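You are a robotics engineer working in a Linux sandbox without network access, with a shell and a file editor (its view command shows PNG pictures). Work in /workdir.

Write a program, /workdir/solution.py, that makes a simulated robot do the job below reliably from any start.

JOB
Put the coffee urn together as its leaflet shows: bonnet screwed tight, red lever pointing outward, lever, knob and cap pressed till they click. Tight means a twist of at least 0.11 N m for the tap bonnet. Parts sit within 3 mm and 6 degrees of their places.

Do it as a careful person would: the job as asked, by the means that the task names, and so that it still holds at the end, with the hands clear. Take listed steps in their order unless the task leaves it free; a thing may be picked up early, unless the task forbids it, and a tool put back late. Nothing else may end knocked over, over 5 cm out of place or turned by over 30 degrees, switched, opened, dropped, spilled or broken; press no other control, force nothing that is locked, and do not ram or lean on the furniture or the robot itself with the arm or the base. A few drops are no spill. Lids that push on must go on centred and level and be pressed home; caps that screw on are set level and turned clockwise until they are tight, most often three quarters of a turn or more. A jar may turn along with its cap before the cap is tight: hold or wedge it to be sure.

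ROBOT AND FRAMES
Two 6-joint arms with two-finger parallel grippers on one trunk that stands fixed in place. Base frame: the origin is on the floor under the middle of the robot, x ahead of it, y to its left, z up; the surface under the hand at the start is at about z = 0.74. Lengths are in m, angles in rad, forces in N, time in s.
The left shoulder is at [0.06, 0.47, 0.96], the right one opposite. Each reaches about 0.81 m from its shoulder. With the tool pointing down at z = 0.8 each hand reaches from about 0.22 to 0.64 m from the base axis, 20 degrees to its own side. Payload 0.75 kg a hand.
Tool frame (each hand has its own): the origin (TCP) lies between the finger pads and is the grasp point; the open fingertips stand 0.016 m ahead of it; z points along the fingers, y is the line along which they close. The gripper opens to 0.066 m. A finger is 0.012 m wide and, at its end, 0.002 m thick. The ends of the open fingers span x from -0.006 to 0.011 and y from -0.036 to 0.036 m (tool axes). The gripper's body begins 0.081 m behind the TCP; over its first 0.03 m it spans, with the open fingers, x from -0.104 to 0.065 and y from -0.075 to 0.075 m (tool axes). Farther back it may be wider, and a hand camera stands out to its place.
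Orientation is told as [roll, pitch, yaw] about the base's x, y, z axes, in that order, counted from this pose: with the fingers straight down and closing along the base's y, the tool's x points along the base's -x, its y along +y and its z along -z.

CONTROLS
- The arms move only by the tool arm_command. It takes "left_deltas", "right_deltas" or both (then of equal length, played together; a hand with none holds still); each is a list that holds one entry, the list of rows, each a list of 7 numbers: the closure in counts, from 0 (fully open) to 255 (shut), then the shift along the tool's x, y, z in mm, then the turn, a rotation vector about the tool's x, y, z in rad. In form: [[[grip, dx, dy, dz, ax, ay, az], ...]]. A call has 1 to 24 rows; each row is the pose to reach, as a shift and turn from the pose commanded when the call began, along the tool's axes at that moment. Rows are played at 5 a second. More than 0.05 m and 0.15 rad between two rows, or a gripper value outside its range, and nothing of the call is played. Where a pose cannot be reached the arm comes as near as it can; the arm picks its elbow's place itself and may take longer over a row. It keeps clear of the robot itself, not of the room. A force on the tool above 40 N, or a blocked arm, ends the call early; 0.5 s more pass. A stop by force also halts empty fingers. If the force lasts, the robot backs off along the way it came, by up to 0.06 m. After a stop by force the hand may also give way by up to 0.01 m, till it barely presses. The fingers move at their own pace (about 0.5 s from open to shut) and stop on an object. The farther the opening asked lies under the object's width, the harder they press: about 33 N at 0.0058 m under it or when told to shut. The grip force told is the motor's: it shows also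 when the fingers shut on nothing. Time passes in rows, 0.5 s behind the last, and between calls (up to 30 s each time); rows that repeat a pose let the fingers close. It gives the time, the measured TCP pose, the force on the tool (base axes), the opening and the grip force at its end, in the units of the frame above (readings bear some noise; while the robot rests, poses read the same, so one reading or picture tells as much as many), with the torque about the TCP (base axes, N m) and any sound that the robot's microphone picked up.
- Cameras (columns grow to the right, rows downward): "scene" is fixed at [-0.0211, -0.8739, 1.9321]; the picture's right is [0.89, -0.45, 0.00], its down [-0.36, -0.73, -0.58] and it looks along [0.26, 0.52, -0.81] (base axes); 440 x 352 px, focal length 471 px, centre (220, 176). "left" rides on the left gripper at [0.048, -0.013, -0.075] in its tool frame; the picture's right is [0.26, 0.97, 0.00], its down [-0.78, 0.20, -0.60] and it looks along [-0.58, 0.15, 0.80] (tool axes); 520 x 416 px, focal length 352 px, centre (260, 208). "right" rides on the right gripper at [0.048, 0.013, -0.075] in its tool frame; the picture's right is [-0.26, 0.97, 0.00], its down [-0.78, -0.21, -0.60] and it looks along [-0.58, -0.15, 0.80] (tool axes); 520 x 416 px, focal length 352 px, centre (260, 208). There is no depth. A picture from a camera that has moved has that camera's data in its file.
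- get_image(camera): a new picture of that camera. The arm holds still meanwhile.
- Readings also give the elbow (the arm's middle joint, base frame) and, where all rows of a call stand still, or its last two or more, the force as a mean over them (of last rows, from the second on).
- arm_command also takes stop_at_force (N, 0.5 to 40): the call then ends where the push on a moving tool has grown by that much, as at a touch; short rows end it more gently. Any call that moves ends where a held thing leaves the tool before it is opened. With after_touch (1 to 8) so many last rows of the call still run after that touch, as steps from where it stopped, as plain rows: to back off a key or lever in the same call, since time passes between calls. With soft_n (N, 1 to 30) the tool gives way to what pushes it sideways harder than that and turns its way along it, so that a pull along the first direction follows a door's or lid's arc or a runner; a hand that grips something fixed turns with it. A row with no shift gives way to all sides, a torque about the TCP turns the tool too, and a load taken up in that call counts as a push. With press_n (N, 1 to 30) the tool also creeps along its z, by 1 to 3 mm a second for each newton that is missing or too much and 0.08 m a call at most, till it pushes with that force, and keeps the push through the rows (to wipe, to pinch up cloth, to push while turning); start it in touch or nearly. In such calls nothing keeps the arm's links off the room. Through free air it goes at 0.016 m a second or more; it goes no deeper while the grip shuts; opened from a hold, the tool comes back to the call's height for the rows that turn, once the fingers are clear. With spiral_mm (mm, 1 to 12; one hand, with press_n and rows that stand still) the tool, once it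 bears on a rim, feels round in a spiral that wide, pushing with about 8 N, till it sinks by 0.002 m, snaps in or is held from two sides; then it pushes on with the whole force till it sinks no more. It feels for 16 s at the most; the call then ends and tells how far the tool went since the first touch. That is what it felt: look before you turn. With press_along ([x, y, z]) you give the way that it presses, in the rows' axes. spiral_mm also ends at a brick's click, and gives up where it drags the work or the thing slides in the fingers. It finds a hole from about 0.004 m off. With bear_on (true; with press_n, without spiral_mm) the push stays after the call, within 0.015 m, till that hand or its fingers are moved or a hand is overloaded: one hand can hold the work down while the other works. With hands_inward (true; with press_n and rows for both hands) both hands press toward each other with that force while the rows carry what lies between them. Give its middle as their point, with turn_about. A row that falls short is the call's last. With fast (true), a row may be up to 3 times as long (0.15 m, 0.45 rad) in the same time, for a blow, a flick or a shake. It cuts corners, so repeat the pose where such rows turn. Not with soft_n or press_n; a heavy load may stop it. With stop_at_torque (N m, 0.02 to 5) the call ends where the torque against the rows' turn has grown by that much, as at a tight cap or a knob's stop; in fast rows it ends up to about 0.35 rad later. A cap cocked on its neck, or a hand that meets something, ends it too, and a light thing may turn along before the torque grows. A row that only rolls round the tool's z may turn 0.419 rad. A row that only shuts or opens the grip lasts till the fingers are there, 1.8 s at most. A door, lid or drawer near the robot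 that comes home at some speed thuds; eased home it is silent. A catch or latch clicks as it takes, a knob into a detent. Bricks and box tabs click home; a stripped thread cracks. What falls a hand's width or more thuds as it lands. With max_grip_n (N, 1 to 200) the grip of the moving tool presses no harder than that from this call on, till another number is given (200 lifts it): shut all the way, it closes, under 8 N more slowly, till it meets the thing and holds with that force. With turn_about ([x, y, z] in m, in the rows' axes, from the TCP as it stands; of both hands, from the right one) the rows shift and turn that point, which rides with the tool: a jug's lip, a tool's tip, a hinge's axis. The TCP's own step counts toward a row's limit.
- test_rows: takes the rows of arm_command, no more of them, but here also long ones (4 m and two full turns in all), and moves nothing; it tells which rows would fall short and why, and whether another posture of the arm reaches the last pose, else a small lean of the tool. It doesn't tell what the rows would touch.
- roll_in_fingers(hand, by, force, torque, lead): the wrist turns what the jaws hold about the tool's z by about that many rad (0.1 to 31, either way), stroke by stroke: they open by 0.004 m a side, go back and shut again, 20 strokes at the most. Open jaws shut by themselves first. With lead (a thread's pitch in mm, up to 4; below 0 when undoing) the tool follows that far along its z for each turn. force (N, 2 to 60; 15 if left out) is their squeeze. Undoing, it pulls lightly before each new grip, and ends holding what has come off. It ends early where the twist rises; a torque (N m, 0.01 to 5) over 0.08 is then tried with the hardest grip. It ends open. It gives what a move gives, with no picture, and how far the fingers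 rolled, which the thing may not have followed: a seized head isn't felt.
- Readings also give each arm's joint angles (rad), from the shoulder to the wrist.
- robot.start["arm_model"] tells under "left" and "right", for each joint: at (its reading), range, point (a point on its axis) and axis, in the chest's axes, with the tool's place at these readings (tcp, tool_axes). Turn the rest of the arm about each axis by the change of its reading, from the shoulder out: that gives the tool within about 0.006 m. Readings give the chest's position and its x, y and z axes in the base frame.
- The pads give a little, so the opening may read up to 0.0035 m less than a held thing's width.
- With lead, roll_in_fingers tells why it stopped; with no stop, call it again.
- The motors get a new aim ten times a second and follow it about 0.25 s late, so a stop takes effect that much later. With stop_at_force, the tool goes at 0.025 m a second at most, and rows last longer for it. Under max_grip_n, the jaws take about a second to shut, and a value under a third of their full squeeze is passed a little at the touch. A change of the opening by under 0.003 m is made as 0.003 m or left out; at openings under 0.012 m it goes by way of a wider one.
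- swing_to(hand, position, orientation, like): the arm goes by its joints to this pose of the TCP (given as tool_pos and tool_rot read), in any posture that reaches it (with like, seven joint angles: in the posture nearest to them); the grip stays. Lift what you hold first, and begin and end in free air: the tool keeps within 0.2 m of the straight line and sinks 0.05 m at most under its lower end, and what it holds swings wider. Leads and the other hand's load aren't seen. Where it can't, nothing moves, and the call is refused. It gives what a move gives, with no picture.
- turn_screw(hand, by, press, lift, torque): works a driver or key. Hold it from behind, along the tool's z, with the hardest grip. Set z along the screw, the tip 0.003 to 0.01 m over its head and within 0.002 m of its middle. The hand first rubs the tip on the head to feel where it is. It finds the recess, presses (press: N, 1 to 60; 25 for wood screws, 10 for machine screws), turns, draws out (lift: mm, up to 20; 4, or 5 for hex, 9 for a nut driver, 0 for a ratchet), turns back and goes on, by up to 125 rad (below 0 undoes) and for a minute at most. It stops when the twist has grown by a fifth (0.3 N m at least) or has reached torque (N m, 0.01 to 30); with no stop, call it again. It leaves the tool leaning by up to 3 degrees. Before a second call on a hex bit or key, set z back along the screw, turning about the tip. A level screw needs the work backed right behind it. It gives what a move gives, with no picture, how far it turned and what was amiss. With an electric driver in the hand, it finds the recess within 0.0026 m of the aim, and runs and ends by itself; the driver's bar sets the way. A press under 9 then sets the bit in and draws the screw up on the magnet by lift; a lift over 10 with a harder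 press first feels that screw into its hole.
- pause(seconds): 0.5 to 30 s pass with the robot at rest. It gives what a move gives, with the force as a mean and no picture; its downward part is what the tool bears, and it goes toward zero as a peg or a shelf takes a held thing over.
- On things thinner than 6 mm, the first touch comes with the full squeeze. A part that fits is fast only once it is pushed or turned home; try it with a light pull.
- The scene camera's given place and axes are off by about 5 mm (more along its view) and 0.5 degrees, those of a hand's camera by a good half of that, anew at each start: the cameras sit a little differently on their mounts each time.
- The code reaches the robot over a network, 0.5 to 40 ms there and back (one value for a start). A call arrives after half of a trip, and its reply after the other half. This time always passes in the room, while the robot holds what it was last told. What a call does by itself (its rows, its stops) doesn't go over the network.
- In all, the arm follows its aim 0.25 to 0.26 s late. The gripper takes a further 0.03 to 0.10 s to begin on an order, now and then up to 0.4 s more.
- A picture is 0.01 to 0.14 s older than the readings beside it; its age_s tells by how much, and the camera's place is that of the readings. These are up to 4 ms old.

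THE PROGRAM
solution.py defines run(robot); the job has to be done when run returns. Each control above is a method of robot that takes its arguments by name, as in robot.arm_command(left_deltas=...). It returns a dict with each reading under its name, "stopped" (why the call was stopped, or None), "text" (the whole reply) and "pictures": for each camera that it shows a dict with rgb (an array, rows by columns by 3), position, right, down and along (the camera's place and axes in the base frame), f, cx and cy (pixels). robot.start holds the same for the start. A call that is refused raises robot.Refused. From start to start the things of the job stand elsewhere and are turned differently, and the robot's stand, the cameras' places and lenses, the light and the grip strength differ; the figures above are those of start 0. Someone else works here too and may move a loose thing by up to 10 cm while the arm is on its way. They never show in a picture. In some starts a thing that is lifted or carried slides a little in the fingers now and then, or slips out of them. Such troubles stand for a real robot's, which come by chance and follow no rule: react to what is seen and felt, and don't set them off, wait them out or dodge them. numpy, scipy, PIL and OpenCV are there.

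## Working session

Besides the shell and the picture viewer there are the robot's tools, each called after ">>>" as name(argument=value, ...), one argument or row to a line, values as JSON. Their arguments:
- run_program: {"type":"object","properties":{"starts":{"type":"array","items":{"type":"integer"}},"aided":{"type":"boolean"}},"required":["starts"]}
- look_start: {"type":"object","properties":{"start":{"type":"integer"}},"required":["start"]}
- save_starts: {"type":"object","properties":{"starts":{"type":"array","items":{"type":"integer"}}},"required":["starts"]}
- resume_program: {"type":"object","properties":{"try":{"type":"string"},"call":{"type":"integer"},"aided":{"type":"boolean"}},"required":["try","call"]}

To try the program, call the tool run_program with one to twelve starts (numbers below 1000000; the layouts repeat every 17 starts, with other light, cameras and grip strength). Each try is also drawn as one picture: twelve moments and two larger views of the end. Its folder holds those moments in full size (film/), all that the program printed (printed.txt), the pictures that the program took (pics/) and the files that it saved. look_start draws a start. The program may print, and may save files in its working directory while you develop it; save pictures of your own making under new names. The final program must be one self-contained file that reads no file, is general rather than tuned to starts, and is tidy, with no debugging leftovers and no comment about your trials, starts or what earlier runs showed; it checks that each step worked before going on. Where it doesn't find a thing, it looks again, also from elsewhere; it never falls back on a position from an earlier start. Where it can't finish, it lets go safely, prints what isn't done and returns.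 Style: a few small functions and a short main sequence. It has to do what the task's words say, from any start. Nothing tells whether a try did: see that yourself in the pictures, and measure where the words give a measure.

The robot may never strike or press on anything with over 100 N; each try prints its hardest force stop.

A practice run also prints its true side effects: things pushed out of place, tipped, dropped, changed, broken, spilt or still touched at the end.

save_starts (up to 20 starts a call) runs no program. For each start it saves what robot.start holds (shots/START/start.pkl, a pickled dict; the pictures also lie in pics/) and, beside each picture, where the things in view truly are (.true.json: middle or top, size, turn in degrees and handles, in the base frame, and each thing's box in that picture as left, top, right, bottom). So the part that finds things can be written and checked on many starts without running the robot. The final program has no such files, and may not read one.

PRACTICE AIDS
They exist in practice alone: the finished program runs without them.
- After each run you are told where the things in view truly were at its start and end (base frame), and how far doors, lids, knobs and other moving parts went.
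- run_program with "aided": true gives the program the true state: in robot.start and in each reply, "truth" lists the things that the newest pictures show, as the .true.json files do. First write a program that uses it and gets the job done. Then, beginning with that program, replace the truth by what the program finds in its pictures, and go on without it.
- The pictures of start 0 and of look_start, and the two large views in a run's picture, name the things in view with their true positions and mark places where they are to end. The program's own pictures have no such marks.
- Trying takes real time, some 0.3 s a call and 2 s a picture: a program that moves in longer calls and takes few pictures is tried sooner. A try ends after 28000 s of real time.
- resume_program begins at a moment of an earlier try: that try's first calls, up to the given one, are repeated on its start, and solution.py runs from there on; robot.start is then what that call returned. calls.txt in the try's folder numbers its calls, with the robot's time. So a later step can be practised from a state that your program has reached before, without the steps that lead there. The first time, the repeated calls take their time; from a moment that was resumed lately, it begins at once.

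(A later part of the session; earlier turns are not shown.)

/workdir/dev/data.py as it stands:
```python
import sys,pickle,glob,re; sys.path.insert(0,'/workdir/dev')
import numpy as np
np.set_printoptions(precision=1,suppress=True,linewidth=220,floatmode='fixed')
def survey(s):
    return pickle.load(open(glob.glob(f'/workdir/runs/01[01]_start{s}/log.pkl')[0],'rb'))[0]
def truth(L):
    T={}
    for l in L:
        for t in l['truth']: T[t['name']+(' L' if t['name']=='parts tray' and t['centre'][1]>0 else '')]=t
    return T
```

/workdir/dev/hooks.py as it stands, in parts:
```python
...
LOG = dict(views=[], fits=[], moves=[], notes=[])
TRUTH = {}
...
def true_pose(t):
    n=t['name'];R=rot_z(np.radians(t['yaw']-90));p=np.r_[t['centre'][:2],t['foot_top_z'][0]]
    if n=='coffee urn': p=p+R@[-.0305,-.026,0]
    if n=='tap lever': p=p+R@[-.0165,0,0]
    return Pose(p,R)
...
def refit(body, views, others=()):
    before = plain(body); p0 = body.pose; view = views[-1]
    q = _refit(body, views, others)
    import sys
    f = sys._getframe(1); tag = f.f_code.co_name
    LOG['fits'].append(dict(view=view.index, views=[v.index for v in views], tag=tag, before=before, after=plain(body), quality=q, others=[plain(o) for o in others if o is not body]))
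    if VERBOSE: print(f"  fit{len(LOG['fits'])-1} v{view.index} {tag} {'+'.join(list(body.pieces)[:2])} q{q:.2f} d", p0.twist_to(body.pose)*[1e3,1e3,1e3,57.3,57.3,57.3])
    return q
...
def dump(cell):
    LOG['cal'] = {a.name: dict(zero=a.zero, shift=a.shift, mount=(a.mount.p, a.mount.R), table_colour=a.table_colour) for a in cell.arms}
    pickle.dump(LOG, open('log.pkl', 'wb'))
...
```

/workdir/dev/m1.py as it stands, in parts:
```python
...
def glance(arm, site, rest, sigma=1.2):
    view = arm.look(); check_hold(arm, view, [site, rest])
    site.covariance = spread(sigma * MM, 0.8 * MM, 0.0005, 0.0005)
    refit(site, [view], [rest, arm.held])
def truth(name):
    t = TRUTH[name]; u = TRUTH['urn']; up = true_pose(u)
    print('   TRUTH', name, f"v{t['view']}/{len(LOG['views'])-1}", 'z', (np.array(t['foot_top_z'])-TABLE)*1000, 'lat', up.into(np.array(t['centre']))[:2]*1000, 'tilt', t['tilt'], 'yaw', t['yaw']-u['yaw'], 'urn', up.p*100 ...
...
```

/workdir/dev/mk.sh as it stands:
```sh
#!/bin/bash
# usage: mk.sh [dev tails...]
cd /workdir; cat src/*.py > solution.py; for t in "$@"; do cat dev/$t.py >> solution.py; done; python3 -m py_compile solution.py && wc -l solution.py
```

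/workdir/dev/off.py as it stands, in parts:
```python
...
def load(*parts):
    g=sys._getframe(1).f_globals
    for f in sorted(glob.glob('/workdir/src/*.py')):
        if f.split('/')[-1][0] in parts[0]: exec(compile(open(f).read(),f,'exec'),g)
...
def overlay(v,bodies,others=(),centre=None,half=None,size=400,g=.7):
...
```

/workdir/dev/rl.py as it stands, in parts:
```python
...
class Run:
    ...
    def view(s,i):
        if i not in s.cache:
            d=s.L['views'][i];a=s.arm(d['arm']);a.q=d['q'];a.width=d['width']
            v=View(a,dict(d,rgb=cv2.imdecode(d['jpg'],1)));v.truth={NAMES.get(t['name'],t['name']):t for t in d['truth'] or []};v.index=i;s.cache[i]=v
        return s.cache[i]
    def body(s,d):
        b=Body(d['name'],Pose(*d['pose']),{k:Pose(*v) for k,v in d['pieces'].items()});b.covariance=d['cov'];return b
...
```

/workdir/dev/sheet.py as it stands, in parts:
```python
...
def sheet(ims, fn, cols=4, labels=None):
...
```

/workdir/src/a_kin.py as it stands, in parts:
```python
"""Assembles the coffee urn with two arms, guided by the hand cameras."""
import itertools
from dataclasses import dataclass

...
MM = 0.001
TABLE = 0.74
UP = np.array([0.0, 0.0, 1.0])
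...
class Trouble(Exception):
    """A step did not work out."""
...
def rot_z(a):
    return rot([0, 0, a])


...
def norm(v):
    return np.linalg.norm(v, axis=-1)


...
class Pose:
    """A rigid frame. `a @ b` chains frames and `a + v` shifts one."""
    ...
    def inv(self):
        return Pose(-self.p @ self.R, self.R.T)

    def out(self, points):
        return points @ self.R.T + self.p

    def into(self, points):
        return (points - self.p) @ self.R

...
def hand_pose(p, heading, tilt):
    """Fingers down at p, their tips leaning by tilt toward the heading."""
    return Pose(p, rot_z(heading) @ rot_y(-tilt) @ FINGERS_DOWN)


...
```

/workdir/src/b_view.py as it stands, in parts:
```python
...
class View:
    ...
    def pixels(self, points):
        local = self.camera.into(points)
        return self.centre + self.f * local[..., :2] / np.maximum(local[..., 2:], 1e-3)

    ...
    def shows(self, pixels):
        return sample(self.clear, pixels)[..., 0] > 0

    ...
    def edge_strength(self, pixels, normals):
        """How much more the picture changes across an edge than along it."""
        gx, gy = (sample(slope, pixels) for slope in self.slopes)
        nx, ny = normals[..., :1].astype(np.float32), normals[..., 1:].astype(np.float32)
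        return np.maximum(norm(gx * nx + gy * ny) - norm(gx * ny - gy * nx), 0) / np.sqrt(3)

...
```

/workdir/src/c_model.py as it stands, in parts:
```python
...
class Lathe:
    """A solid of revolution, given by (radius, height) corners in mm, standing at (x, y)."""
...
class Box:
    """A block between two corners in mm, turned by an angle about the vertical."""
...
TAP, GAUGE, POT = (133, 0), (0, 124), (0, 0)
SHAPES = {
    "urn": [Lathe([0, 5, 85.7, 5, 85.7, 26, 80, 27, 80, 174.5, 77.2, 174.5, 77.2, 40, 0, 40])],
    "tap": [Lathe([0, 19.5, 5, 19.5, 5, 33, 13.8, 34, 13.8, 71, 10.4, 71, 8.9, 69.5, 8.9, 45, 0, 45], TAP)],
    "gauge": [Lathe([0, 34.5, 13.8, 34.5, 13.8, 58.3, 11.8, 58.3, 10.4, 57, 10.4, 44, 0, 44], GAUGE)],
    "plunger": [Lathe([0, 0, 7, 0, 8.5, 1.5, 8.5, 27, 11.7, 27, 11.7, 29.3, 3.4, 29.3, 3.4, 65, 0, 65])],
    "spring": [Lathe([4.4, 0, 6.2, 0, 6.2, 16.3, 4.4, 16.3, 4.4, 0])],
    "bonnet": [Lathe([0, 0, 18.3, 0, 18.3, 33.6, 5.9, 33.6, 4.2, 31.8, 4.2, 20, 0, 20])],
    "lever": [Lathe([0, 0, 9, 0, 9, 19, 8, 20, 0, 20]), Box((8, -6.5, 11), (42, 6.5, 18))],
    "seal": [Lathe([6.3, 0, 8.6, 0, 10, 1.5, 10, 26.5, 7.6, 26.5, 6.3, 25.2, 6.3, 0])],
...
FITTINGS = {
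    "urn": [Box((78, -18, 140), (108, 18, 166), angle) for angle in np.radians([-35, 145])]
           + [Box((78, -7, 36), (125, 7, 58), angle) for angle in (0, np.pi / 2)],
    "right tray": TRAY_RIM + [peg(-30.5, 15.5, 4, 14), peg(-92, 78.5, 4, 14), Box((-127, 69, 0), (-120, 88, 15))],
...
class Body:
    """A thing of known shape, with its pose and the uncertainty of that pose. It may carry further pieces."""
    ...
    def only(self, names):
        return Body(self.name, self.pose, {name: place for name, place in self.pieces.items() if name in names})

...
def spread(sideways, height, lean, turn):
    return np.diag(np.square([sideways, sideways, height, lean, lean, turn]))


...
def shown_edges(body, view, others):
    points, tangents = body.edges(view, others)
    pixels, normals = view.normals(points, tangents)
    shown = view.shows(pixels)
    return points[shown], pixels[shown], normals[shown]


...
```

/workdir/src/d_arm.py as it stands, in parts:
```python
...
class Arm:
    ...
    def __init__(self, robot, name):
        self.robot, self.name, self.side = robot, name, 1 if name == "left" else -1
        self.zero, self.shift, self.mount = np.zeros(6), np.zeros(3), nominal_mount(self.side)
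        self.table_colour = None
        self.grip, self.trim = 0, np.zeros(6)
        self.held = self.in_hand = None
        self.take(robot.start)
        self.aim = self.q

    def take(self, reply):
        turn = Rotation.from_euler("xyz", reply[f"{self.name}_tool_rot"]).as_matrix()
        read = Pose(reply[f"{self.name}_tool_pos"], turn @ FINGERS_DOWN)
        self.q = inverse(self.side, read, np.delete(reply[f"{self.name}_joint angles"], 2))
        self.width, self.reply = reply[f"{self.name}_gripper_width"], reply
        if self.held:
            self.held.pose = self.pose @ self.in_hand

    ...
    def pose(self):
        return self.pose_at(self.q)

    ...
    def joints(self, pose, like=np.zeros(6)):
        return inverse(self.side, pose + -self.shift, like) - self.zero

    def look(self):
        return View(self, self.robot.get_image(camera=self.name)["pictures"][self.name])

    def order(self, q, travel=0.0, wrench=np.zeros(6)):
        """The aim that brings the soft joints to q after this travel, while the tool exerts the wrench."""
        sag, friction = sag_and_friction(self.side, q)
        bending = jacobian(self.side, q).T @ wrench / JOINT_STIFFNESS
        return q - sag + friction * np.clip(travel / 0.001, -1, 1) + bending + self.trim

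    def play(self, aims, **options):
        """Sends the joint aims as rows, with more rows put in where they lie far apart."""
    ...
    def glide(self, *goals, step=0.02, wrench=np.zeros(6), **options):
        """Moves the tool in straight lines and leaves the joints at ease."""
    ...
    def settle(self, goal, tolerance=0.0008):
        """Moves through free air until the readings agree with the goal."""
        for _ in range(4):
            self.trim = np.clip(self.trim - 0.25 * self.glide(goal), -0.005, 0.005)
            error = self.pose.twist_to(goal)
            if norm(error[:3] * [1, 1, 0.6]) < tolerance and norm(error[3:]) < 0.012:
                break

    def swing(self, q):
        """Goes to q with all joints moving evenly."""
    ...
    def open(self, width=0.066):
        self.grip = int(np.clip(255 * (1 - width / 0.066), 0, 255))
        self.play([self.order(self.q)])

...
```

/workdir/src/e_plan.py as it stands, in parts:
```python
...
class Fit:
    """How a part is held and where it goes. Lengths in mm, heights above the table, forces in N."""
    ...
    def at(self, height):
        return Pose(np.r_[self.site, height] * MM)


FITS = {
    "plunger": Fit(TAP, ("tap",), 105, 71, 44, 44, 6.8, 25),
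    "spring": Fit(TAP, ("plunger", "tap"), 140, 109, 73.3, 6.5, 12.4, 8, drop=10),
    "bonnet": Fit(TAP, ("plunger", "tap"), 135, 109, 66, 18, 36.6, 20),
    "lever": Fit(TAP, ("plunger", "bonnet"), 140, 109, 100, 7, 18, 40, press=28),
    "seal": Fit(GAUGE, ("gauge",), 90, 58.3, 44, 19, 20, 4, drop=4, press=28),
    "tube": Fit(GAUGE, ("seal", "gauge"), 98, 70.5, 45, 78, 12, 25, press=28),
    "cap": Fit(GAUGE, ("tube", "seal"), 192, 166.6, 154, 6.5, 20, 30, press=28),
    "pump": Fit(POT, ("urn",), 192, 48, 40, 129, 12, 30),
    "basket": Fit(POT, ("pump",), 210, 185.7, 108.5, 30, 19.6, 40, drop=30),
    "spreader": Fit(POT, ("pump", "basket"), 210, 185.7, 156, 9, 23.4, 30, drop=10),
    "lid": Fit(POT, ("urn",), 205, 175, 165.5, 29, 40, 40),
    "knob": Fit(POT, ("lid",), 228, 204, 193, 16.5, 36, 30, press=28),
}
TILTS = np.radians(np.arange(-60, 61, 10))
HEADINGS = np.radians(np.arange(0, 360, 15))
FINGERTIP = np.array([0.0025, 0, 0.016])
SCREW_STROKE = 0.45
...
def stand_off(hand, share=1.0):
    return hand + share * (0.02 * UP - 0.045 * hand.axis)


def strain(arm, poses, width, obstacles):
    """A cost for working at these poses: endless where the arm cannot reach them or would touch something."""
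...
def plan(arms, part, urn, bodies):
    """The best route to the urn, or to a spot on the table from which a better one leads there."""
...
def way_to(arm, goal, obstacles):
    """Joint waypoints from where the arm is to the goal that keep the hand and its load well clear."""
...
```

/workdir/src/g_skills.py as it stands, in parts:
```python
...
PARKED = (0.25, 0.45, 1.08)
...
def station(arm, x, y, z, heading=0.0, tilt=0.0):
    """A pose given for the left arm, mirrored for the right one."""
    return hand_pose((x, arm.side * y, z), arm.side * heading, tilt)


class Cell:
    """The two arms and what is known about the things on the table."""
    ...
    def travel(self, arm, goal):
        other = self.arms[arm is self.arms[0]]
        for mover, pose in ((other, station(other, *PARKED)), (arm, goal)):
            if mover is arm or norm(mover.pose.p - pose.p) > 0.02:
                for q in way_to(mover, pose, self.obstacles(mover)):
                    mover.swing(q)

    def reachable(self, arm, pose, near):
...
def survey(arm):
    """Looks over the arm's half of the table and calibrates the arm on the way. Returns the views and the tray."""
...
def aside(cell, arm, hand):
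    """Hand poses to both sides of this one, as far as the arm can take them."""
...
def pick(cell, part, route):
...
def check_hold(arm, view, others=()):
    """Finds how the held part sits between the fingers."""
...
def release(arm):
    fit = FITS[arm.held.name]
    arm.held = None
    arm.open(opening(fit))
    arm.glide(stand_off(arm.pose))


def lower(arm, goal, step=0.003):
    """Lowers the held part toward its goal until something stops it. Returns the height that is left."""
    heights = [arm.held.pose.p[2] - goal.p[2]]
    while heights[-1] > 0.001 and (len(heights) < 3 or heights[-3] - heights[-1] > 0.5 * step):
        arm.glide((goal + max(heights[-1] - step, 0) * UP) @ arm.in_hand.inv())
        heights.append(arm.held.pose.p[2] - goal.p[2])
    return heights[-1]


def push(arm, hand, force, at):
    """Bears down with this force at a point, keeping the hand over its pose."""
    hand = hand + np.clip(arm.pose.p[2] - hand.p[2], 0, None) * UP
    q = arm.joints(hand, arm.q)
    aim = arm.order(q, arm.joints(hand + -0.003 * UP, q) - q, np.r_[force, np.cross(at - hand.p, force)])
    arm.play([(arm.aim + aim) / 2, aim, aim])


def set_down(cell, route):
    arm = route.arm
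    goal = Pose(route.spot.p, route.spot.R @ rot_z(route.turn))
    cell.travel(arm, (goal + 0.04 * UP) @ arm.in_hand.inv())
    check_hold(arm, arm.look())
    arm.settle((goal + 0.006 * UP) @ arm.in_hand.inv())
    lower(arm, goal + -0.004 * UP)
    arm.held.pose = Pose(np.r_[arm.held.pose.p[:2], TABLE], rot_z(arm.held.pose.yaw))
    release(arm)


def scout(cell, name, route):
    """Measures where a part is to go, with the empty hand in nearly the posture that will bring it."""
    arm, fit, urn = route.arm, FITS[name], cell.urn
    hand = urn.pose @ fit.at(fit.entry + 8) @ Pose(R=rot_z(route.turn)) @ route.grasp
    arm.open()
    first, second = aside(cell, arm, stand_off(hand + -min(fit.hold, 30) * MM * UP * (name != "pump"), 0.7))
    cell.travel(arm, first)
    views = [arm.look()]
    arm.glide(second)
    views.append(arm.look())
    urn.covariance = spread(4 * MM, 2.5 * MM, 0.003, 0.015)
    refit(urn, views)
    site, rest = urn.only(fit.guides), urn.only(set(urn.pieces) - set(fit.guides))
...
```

View /workdir/view/a.png

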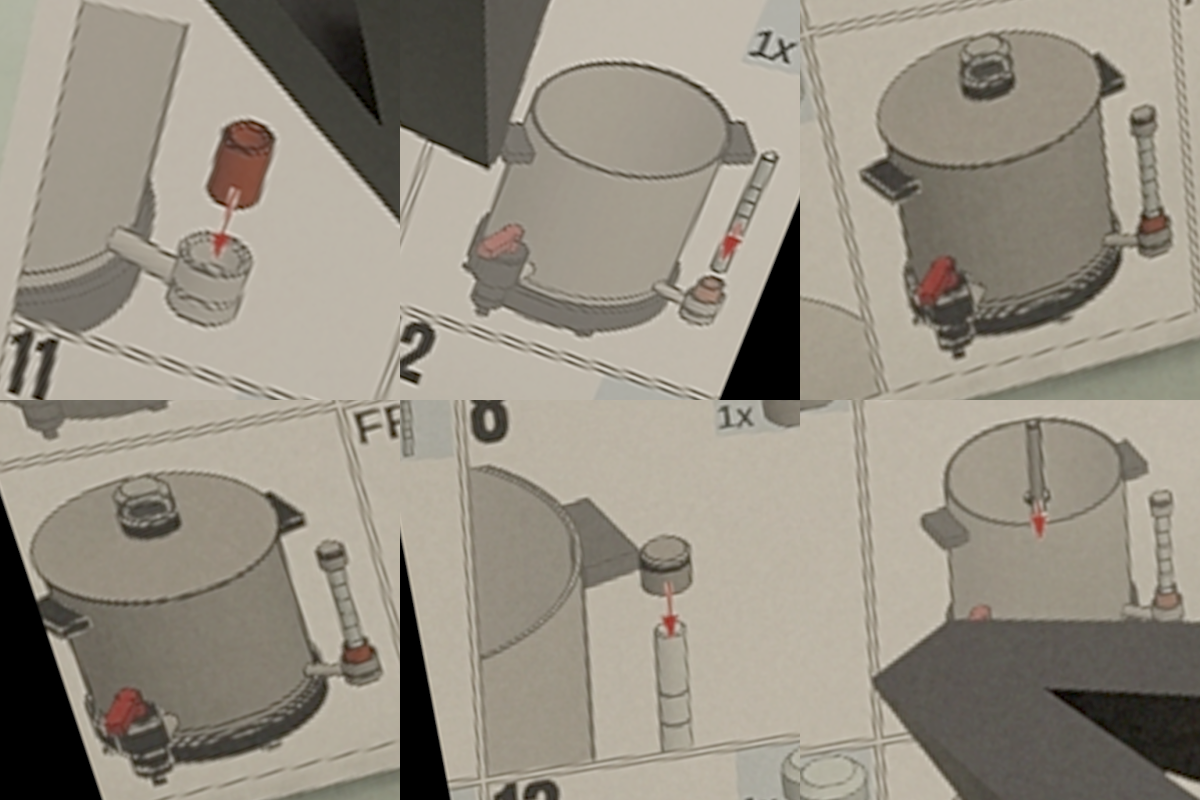

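```bash
cd /workdir/dev; cat > cr.py <<'E'
from rl import *
def crop(r,i,name,half=.035,size=300,dz=0):
    v=r.view(i);t=v.truth[name];c=np.array(t['centre'])+dz*UP
    return overlay(v,[],[],c,half,size),f'v{i} {name}'
if __name__=='__main__':
    o=[]
    for a in sys.argv[2:]:
        run,name,ids=a.split(':');r=Run(run)
        o+=[crop(r,int(i),name,float(sys.argv[1])) for i in ids.split(',')]
    sheet([x[0] for x in o],'/workdir/view/a.png',min(len(o),4),[x[1] for x in o])
E
python3 cr.py 0.03 015_start21:seal:17,19,20,21,24,26,31 015_start33:seal:58,59,60,62,69; grep -n -A16 "== seal" ../runs/013_start18/printed.txt | grep -v "  fit" | cut -c1-150;  grep -A28 "== seal" ../runs/013_start18/printed.txt | grep -v "  fit" | tail -12 | cut -c1-150
```

```text
81:== seal 21:01:16
82- route right 0.9 tilt 20 None
91- width 10.8 17.3
93- hover h 63.3 lat [-0.3 -1.4] lean 0.3 F [-4.0 -0.7 -1.5] T [  1.0 -19.0  -5.0]
95- hover h 62.8 lat [0.2 0.1] lean 0.1 F [-0.3 -0.2 -0.1] T [ 5.0 -4.0 -8.0]
96- floor 42.0
97- lowered h 55.3 lat [0.4 0.6] lean 0.2 F [-0.7 -1.8  2.6] T [ 4.0 -3.0 -9.0]
 floor 42.0
 lowered h 55.3 lat [0.4 0.6] lean 0.2 F [-0.7 -1.8  2.6] T [ 4.0 -3.0 -9.0]
 push 3 h 52.8 lat [-0.5 -0.2] lean 0.2 F [1.8 0.7 6.7] T [-4.0  4.0  5.0]
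 push 6 h 50.6 lat [-1.4 -0.6] lean 0.2 F [ 6.4  3.1 10.2] T [-1.0 11.0  7.0]
 push 9 h 48.8 lat [-2.3 -1.0] lean 0.8 F [ 5.4  3.2 12.9] T [  9.0 -14.0  -3.0]
 push 13 h 47.0 lat [-3.1 -1.8] lean 1.9 F [11.9  6.8 15.2] T [ 8.0 -8.0  1.0]
 push 17 h 41.4 lat [-5.5 -8.1] lean 3.7 F [10.6  5.4 14.8] T [ 13.0 -11.0   2.0]
 push 21 h 33.3 lat [-10.9 -15.9] lean 5.8 F [12.3  6.4 19.5] T [ 0.0  1.0 -2.0]
 ease h 43.0 lat [-10.6  -8.7] lean 5.4 F [-5.0 -0.5  3.3] T [  1.0 -19.0 -11.0]
 TRUTH 64 z [49.0 78.0] lat [  5.0 124.9] tilt 5 yaw -65.0 urn [574.1 -58.3 740.0] 0
== tube 21:02:40
 route right 0.4 tilt 10 None
```

View /workdir/view/a.png

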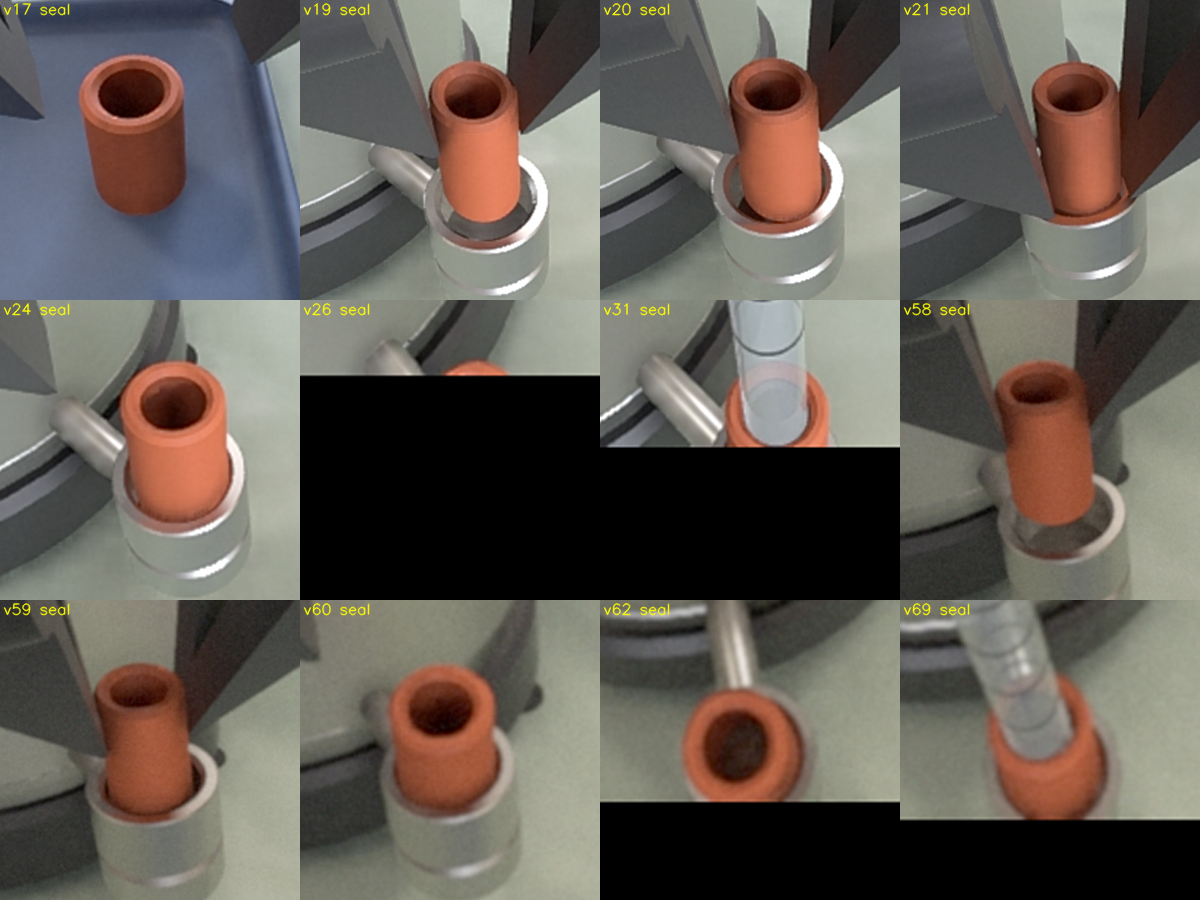

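```bash
cd /workdir
cd dev; python3 - <<'E'
from rl import *
r=Run('015_start21');o=[]
for i in range(len(r.L['views'])):
    v=r.view(i)
    if 'urn' in v.truth:
        u=true_pose(v.truth['urn'])
        for ang in (-35,145):
            c=u.out(rot_z(np.radians(ang))@np.array([.094,0,.155]));px=v.pixels(c)
            if 40<px[0]<480 and 40<px[1]<376 and v.shows(px[None])[0]: o.append((norm(c-v.camera.p),i,ang,c))
o.sort(key=lambda e:e[0]);print([(round(d,2),i,a) for d,i,a,c in o])
ims=[]
f=[f for f in r.L['fits'] if 'urn' in f['after']['pieces']]
for d,i,a,c in o[:8]:
    v=r.view(i);ims.append(overlay(v,[],[],c,.04,300,.5))
sheet(ims,'/workdir/view/a.png',4,[f'{i} {a}' for d,i,a,c in o[:8]])
E
```

```text
[(np.float64(0.18), 44, 145), (np.float64(0.19), 51, 145), (np.float64(0.19), 56, 145), (np.float64(0.2), 62, 145), (np.float64(0.2), 24, 145), (np.float64(0.2), 49, 145), (np.float64(0.21), 69, 145), (np.float64(0.21), 26, 145), (np.float64(0.22), 61, 145), (np.float64(0.22), 77, 145), (np.float64(0.22), 78, 145), (np.float64(0.22), 79, 145), (np.float64(0.22), 80, 145), (np.float64(0.22), 25, 145), (np.float64(0.23), 76, 145), (np.float64(0.23), 33, 145), (np.float64(0.23), 68, 145), (np.float64(0.23), 64, 145), (np.float64(0.23), 57, 145), (np.float64(0.24), 35, 145), (np.float64(0.24), 75, 145), (np.float64(0.24), 34, 145), (np.float64(0.24), 58, 145), (np.float64(0.24), 65, 145), (np.float64(0.24), 63, 145), (np.float64(0.24), 42, 145), (np.float64(0.25), 71, 145), (np.float64(0.26), 72, 145), (np.float64(0.26), 70, 145), (np.float64(0.27), 81, 145), (np.float64(0.35), 13, -35), (np.float64(0.45), 66, -35), (np.float64(0.49), 6, 145), (np.float64(0.51), 13, 145), (np.float64(0.58), 66, 145)]
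```

View /workdir/view/a.png

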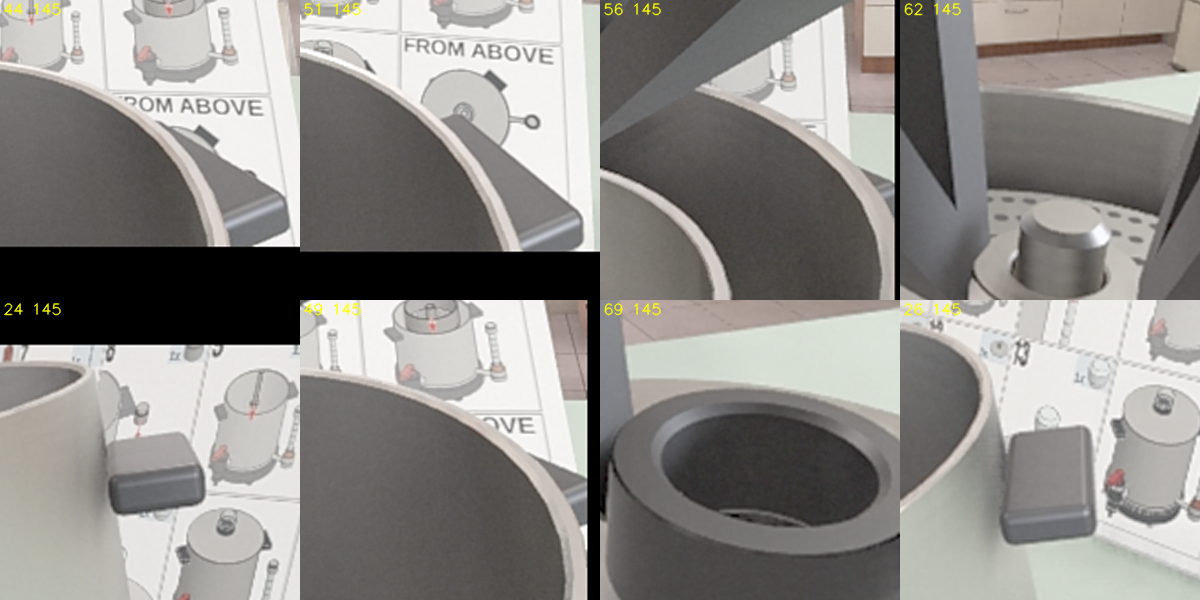

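```bash
cd /workdir/dev; sed -i 's/\[-.0305,-.026,0\]/[-.027,-.026,0]/' off.py hooks.py; cat > shp.py <<'E'
from rl import *
import rl
RUNS=['015_start18','015_start21','015_start23','015_start33','013_start18']
def groups(name,tags=('pick',),runs=RUNS):
    G=[]
    for n in runs:
        r=Run(n)
        for i,f in enumerate(r.L['fits']):
            if name in f['after']['pieces'] and any(t in f['tag'] for t in tags) and 'views' in f and (len(f['views'])>1 or 'pick' not in f['tag']):
                b=r.body(f['after']);G.append(([r.view(k) for k in f['views']],b,r.body(f['before']),[r.body(o) for o in f['others']]))
    return G
def optimise(name,make,x,G,step=.8,rounds=4,pose=True,only=False):
    x=np.array(x,float)
    def score(x):
        SHAPES[name]=make(*x);s=0
        for V,b,b0,o in G:
            for v in V:
                P,px,n=shown_edges(b.only([name]) if only else b,v,o);st=v.edge_strength(px,n);s+=((st/(st+4))-.25).sum()
        return s
    for it in range(rounds):
        best=score(x)
        for k in range(len(x)):
            c=[]
            for d in (-3,-2,-1,-.5,.5,1,2,3):
                y=x.copy();y[k]+=d*step;c.append((score(y),d))
            s,d=max(c)
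            if s>best: best=s;x[k]+=d*step
        score(x);Q=[]
        if pose:
            for V,b,b0,o in G:
                b.covariance=spread(1*MM,.5*MM,.003,.02);Q.append(refit(b,V,o))
        print(name,np.round(x,1),round(best),np.round(np.mean(Q or 0),2),flush=True);step*=.7
    return x
def show(G,name,n=8,half=.03,dz=.01,at=None):
    ims=[]
    for V,b,b0,o in G:
        for v in V: ims.append(overlay(v,[b],o,b.pose.out(at) if at is not None else b.pose.p+dz*UP,half,300))
    return ims[:n]
if __name__=='__main__':
    G=groups('lever',('pick','check_hold'));print(len(G))
    optimise('lever',lambda r,h,w,z0,z1,L:[Lathe([0,0,r,0,r,h,0,h]),Box((r*.7,-w,z0),(L,w,z1))],[9,20,6.5,11,18,42],G)
    ims=show(G,'lever',4,.036,at=np.array([.016,0,.01]))
    G=[g for g in groups('urn',('scout',)) if len(g[1].pieces)>2][::2];print(len(G));body=SHAPES['urn'][0]
    optimise('urn',lambda r,w,z0,z1,a:[body]+[Box((78,-w,z0),(r,w,z1),np.radians(a+k)) for k in (0,180)],[106,24,150,162,-35],G,2,3,False)
    ims+=show(G[::2],'urn',4,.05,at=rot_z(np.radians(145))@np.array([.094,0,.155]))
    sheet(ims,'/workdir/view/a.png',4)
E
time python3 shp.py
```

```text
6
lever [ 9.0 19.2  6.5  8.6 17.6 42.0] 307 0.52
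lever [ 9.0 19.5  6.5  6.9 17.6 40.3] 321 0.52
lever [ 9.0 19.7  6.5  5.7 17.8 40.3] 330 0.52
lever [ 9.0 19.8  6.5  5.5 17.9 40.0] 329 0.53
12
urn [102.0  18.0 148.0 156.0 -39.0] 3402 0.0
urn [102.0  20.8 147.3 155.3 -39.7] 3587 0.0
urn [101.5  21.3 147.3 154.8 -39.7] 3623 0.0
real	0m52.626s
user	0m51.687s
sys	0m0.361s
```

View /workdir/view/a.png

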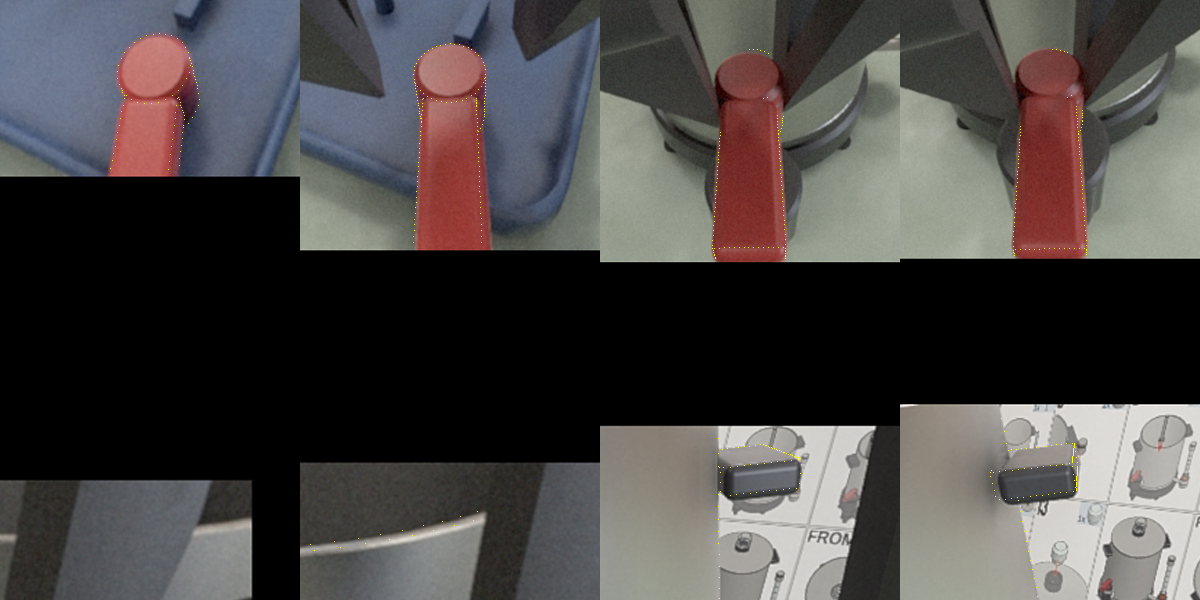

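```bash
cd /workdir; python3 - <<'E'
s=open('src/c_model.py').read()
s=s.replace('''77.2, 174.5, 77.2, 40, 0, 40])],''','''77.2, 174.5, 77.2, 38, 0, 38])]
           + [Box((78, -21.5, 147), (101.5, 21.5, 155.5), angle) for angle in np.radians([-40, 140])],''')
s=s.replace("10.4, 57, 10.4, 44, 0, 44]","10.4, 57, 10.4, 46, 0, 46]").replace("8.9, 69.5, 8.9, 45, 0, 45]","8.9, 69.5, 8.9, 46, 0, 46]")
s=s.replace("[Lathe([0, 0, 9, 0, 9, 19, 8, 20, 0, 20]), Box((8, -6.5, 11), (42, 6.5, 18))]","[Lathe([0, 0, 9, 0, 9, 19.8, 0, 19.8]), Box((6.5, -6.5, 9), (41, 6.5, 17.9))]")
s=s.replace('''    "urn": [Box((78, -18, 140), (108, 18, 166), angle) for angle in np.radians([-35, 145])]
           + [Box((78, -7, 36), (125, 7, 58), angle) for angle in (0, np.pi / 2)],''','''    "urn": [Box((78, -7, 36), (125, 7, 58), angle) for angle in (0, np.pi / 2)],''')
open('src/c_model.py','w').write(s)
s=open('src/e_plan.py').read()
a=s.index('FITS = {'); b=s.index('TILTS =')
s=s[:a]+'''FITS = {
    "plunger": Fit(TAP, ("tap",), 105, 71, 46, 44, 6.8, 25),
    "spring": Fit(TAP, ("plunger", "tap"), 140, 111, 75.5, 6.5, 12.4, 8, drop=6),
    "bonnet": Fit(TAP, ("plunger", "tap"), 137, 111, 64, 18, 36.6, 20, drop=6),
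    "lever": Fit(TAP, ("plunger", "bonnet"), 140, 111, 99, 7, 18, 40, press=30),
    "seal": Fit(GAUGE, ("gauge",), 90, 58.3, 46, 19, 20, 3, drop=10),
    "tube": Fit(GAUGE, ("seal", "gauge"), 100, 72.5, 46, 78, 12, 25, press=12),
    "cap": Fit(GAUGE, ("tube", "seal"), 195, 168, 156, 6.5, 20, 35, press=30),
    "pump": Fit(POT, ("urn",), 192, 46, 38, 129, 12, 30),
    "basket": Fit(POT, ("pump",), 208, 184, 108, 30, 19.6, 40, drop=10),
    "spreader": Fit(POT, ("pump", "basket"), 208, 184, 156, 9, 23.4, 30, drop=3),
    "lid": Fit(POT, ("urn",), 205, 175, 166.5, 29, 40, 40),
    "knob": Fit(POT, ("lid",), 230, 205.5, 197, 16.5, 36, 40, press=30),
}
CLICKING = ("lever", "cap", "knob")
HANDLE = np.array([70.5, -59.1, 155.5]) * MM
'''+s[b:]
open('src/e_plan.py','w').write(s)
s=open('src/d_arm.py').read()
s=s.replace('''        self.held = self.in_hand = None
''','''        self.held = self.in_hand = None
        self.clicked = self.steadying = False
''').replace('''        if self.held:
            self.held.pose''','''        self.clicked |= any(word in reply["text"] for word in ("snap", "click"))
        if self.held:
            self.held.pose''')
open('src/d_arm.py','w').write(s)
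s=open('src/g_skills.py').read()
s=s.replace('''        other = self.arms[arm is self.arms[0]]
        for mover, pose in ((other, station(other, *PARKED)), (arm, goal)):
            if mover is arm or norm(mover.pose.p - pose.p) > 0.02:
                for q in way_to(mover, pose, self.obstacles(mover)):
                    mover.swing(q)
''','''        other = self.other(arm)
        if not other.steadying and not arm.steadying and norm(other.pose.p - station(other, *PARKED).p) > 0.02:
            self.park(other)
        for q in way_to(arm, goal, self.obstacles(arm)):
            arm.swing(q)

    def park(self, arm):
        for q in way_to(arm, station(arm, *PARKED), self.obstacles(arm)):
            arm.swing(q)

    def other(self, arm):
        return self.arms[arm is self.arms[0]]
''')
a=s.index('def lower(');
s=s[:a]+'''def lower(arm, goal, step=0.003):
    """Lowers the hand toward its goal until something stops it."""
    heights = [arm.pose.p[2] - goal.p[2]]
    while heights[-1] > 0.001 and (len(heights) < 3 or heights[-3] - heights[-1] > 0.5 * step):
        arm.glide(goal + max(heights[-1] - step, 0) * UP)
        heights.append(arm.pose.p[2] - goal.p[2])


def push(arm, goal, force):
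    """Bears down with this force at the fingertips, keeping the hand above its goal."""
    hand = goal + max(arm.pose.p[2] - goal.p[2], 0) * UP
    q = arm.joints(hand, arm.q)
    aim = arm.order(q, arm.joints(hand + -0.003 * UP, q) - q, np.r_[force, np.cross(hand.R @ FINGERTIP, force)])
    arm.play([(arm.aim + aim) / 2, aim, aim])


def drive(arm, goal, most, brace=np.zeros(3)):
    """Pushes toward the goal, harder while nothing gives, until a click or the force `most`. Hard pushes lean along `brace`."""
    force, arm.clicked = 3.0, False
    for _ in range(40):
        before = arm.pose.p[2]
        push(arm, goal, -force * UP + 0.45 * max(force - 8, 0) * brace)
        if arm.clicked or arm.reply["stopped"] or arm.pose.p[2] < goal.p[2] + 0.001:
            break
        gained = (before - arm.pose.p[2]) / MM
        if force >= most and gained < 0.7:
            break
        force = np.clip(force + 3 - gained, 2, most)
    arm.play([(arm.aim + arm.order(arm.q)) / 2, arm.order(arm.q)])


def set_down(cell, route):
    arm = route.arm
    goal = Pose(route.spot.p, route.spot.R @ rot_z(route.turn))
    cell.travel(arm, (goal + 0.04 * UP) @ arm.in_hand.inv())
    check_hold(arm, arm.look())
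    arm.settle((goal + 0.006 * UP) @ arm.in_hand.inv())
    lower(arm, (goal + -0.004 * UP) @ arm.in_hand.inv())
    arm.held.pose = Pose(np.r_[arm.held.pose.p[:2], TABLE], rot_z(arm.held.pose.yaw))
    release(arm)


def scout(cell, arm, hand, guides):
    """Measures the urn and the given pieces of it, with the empty hand near the posture in which it will work."""
    urn = cell.urn
    arm.open()
    first, second = aside(cell, arm, hand)
    cell.travel(arm, first)
    views = [arm.look()]
    arm.glide(second)
    views.append(arm.look())
    urn.covariance = spread(4 * MM, 2.5 * MM, 0.003, 0.015)
    refit(urn, views)
    site, rest = urn.only(guides), urn.only(set(urn.pieces) - set(guides))
    site.covariance = spread(2.5 * MM, 2 * MM, 0.0005, 0.0005)
    refit(site, views, [rest])
    return site, rest


def fingertips_on(cell, arm, point):
    """The handiest pose in which the tips of the fingers rest on a point."""
    obstacles = cell.obstacles(arm)

    def cost(hand):
        return strain(arm, [hand + 0.004 * UP, stand_off(hand)], 0.012, obstacles) + 2 * (hand.lean - np.pi)**2

    return min((hand_pose(point, heading, tilt) @ Pose((-0.007, 0, -0.016)) for heading in HEADINGS for tilt in TILTS[7:]), key=cost)


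@contextlib.contextmanager
def steadied(cell, arm):
    """Keeps the urn from tipping: this hand bears on the handle opposite the gauge."""
    urn, before = cell.urn, cell.urn.pose
    hand, arm.steadying = before.inv() @ fingertips_on(cell, arm, before.out(HANDLE)), True
    try:
        scout(cell, arm, stand_off(before @ hand), ("urn",))
        hand, urn.pose = urn.pose @ hand, before
        arm.open(0.016)
        arm.glide(hand + 0.008 * UP)
        lower(arm, hand + -0.008 * UP)
        for force in (5, 10):
            push(arm, hand + -0.008 * UP, -force * UP)
        yield
    finally:
        arm.play([arm.order(arm.q)])
        arm.glide(arm.pose + 0.01 * UP, stand_off(arm.pose))
        arm.steadying = False
        cell.park(arm)
'''
open('src/g_skills.py','w').write(s)
s=open('src/a_kin.py').read()
s=s.replace("import itertools\n","import contextlib\nimport itertools\n")
open('src/a_kin.py','w').write(s)
E
cat > dev/m3.py <<'E'
import traceback, os
def glance(arm, site, rest, sigma=1.2):
    view = arm.look()
    if arm.held: check_hold(arm, view, [site, rest])
    site.covariance = spread(sigma * MM, 0.8 * MM, 0.0005, 0.0005)
    refit(site, [view], [rest] + [arm.held] * bool(arm.held))
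def truth(name):
    t = TRUTH[name]; u = TRUTH['urn']; up = true_pose(u)
    print('   TRUTH', name, f"v{t['view']}/{len(LOG['views'])-1}", 'z', (np.array(t['foot_top_z'])-TABLE)*1000, 'lat', up.into(np.array(t['centre']))[:2]*1000, 'tilt', t['tilt'], 'urn', up.p*1000, u['yaw'], u['tilt'])
_push = push
def push(arm, goal, force_):
    _push(arm, goal, force_); print(f'  push {arm.name[0]} {-force_[2]:.0f} left', (arm.pose.p - goal.p) * 1000, 'F', force(arm))
def mech(cell, name):
    part, fit = cell.bodies[name], FITS[name]
    print('==', name, time.strftime('%X'))
    for _ in range(3):
        route = plan(cell.arms, part, cell.urn, list(cell.bodies.values()))
        print(' route', route.arm.name, round(route.cost, 1), 'tilt', round(np.degrees(np.arctan2(-route.grasp.R[2,0], -route.grasp.R[2,2]))), route.spot and route.spot.p*1000)
        if route.cost == np.inf: raise Trouble('no route')
        if not route.spot: break
        pick(cell, part, route); set_down(cell, route)
    arm = route.arm
    hand = cell.urn.pose @ fit.at(fit.entry + 8) @ Pose(R=rot_z(route.turn)) @ route.grasp
    site, rest = scout(cell, arm, stand_off(hand + -(fit.hold - 10) * MM * UP * (name == 'tube') * 0.6 + -min(fit.hold, 30) * MM * UP * (name != 'tube'), 0.7), fit.guides)
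    pick(cell, part, route)
    print(' width', round(arm.width*1000,1), arm.reply[arm.name+'_grasp_force'])
    goal = lambda h: site.pose @ fit.at(h) @ Pose(R=rot_z(route.turn))
    hand = lambda h: goal(h) @ arm.in_hand.inv()
    height = lambda: site.pose.into(part.pose.p)[2]*1000
    lat = lambda: (part.pose.p-goal(height()).p)[:2]*1000
    def rep(tag): print(f' {tag} h {height():.1f} lat', lat(), f'lean {np.degrees(part.pose.lean):.1f} F', force(arm))
    cell.travel(arm, hand(fit.arrive))
    check_hold(arm, arm.look(), [site, rest])
    arm.settle(hand(fit.entry + 6))
    glance(arm, site, rest)
    arm.settle(hand(fit.entry + 3)); rep('hover')
    lower(arm, hand(fit.seat + fit.drop - 4)); rep('lowered')
    arm.look(); truth(name)
    if name == 'tube': drive(arm, hand(fit.seat - 4), fit.press); rep('driven')
    if name == 'cap':
        with steadied(cell, cell.other(arm)):
            drive(arm, hand(fit.seat - 6), fit.press); rep('driven'); arm.look(); truth(name)
    if name != 'seal': arm.settle(hand(height())); rep('centred')
    release(arm); arm.look(); truth(name)
    del cell.bodies[name]
    if name == 'seal':
        cell.urn.pieces[name] = site.pieces[name] = fit.at(56)
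        top = lambda h: site.pose.out(fit.at(h + 26.5).p)
        grasp = site.pose.inv() @ fingertips_on(cell, arm, top(56)); print(' tamp lean', np.degrees(np.pi - grasp.lean))
        arm.open(WIDTH); arm.settle(site.pose @ grasp + 0.006 * UP); glance(arm, site, rest); arm.settle(site.pose @ grasp + 0.003 * UP)
        with steadied(cell, cell.other(arm)):
            low = site.pose @ grasp + -0.015 * UP
            lower(arm, low); print(' touch', (arm.pose.p - low.p) * 1000); arm.look(); truth(name)
            drive(arm, low, 24); arm.look(); truth(name)
        arm.glide(arm.pose + 0.01 * UP, stand_off(arm.pose)); arm.open(); arm.look(); truth(name)
    cell.urn.pieces[name] = fit.at(fit.seat)
def run(robot):
    global WIDTH
    cell = Cell(robot)
    try:
        for arm in cell.arms: arm.swing(arm.joints(station(arm, *PARKED)))
        for arm in cell.arms:
            views, tray = survey(arm); cell.bodies[tray.name] = tray
        for n, t in TRUTH.items(): cell.bodies[n] = Body(n, true_pose(t))
        WIDTH = 0.012 if int(os.getcwd()[-1]) % 2 else 0.0135
        for name in ['seal', 'tube', 'cap']: mech(cell, name)
    except Exception: traceback.print_exc(file=__import__('sys').stdout)
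    dump(cell)
    print('.\n' * 1500)
E
dev/mk.sh hooks m3; python3 - <<'E'
import pickle,numpy as np
L=pickle.load(open('/workdir/runs/015_start23/log.pkl','rb'))
last=None
for i,v in enumerate(L['views']):
    for t in v['truth'] or []:
        if t['name']=='parts tray' and t['centre'][1]<0 and t['centre']!=last: last=t['centre'];print(i,v['t'],last,t['yaw'])
E
grep -n "pick\|==" runs/015_start23/printed.txt | cut -c1-80
```

```text
1194 solution.py
0 5.1 [0.37, -0.415, 0.755] -90.0
64 485.4 [0.375, -0.412, 0.755] -92.0
2:== plunger 21:22:29
6:  fit2 v16 pick plunger q0.72 d [ 2.5 -0.8  1.0 -0.1 -0.2  0.0]
7:  fit3 v17 pick plunger q0.70 d [-0.1 -0.1  0.2  0.0 -0.0  0.0]
19:== spring 21:23:33
23:  fit9 v24 pick spring q0.49 d [ 1.5 -3.4  0.0  0.0 -0.1  0.0]
24:  fit10 v25 pick spring q0.51 d [ 0.0 -0.5 -0.7 -0.1 -0.1 -0.0]
35:== bonnet 21:24:42
39:  fit16 v32 pick bonnet q0.53 d [ 1.2 -3.6  2.7 -0.1  0.0  0.0]
40:  fit17 v33 pick bonnet q0.52 d [-0.1  0.3 -0.5 -0.9  0.1  0.0]
118:== lever 21:32:47
122:  fit23 v62 pick lever q0.55 d [ 2.3  0.5 -0.6 -0.1 -0.0  1.3]
123:  fit24 v63 pick lever q0.55 d [-0.3  0.5 -0.6  0.1  0.1  0.6]
```

```bash
cd /workdir/dev; python3 rl.py 015_start23 v62 v63 v64
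```

```text
(no output)
```

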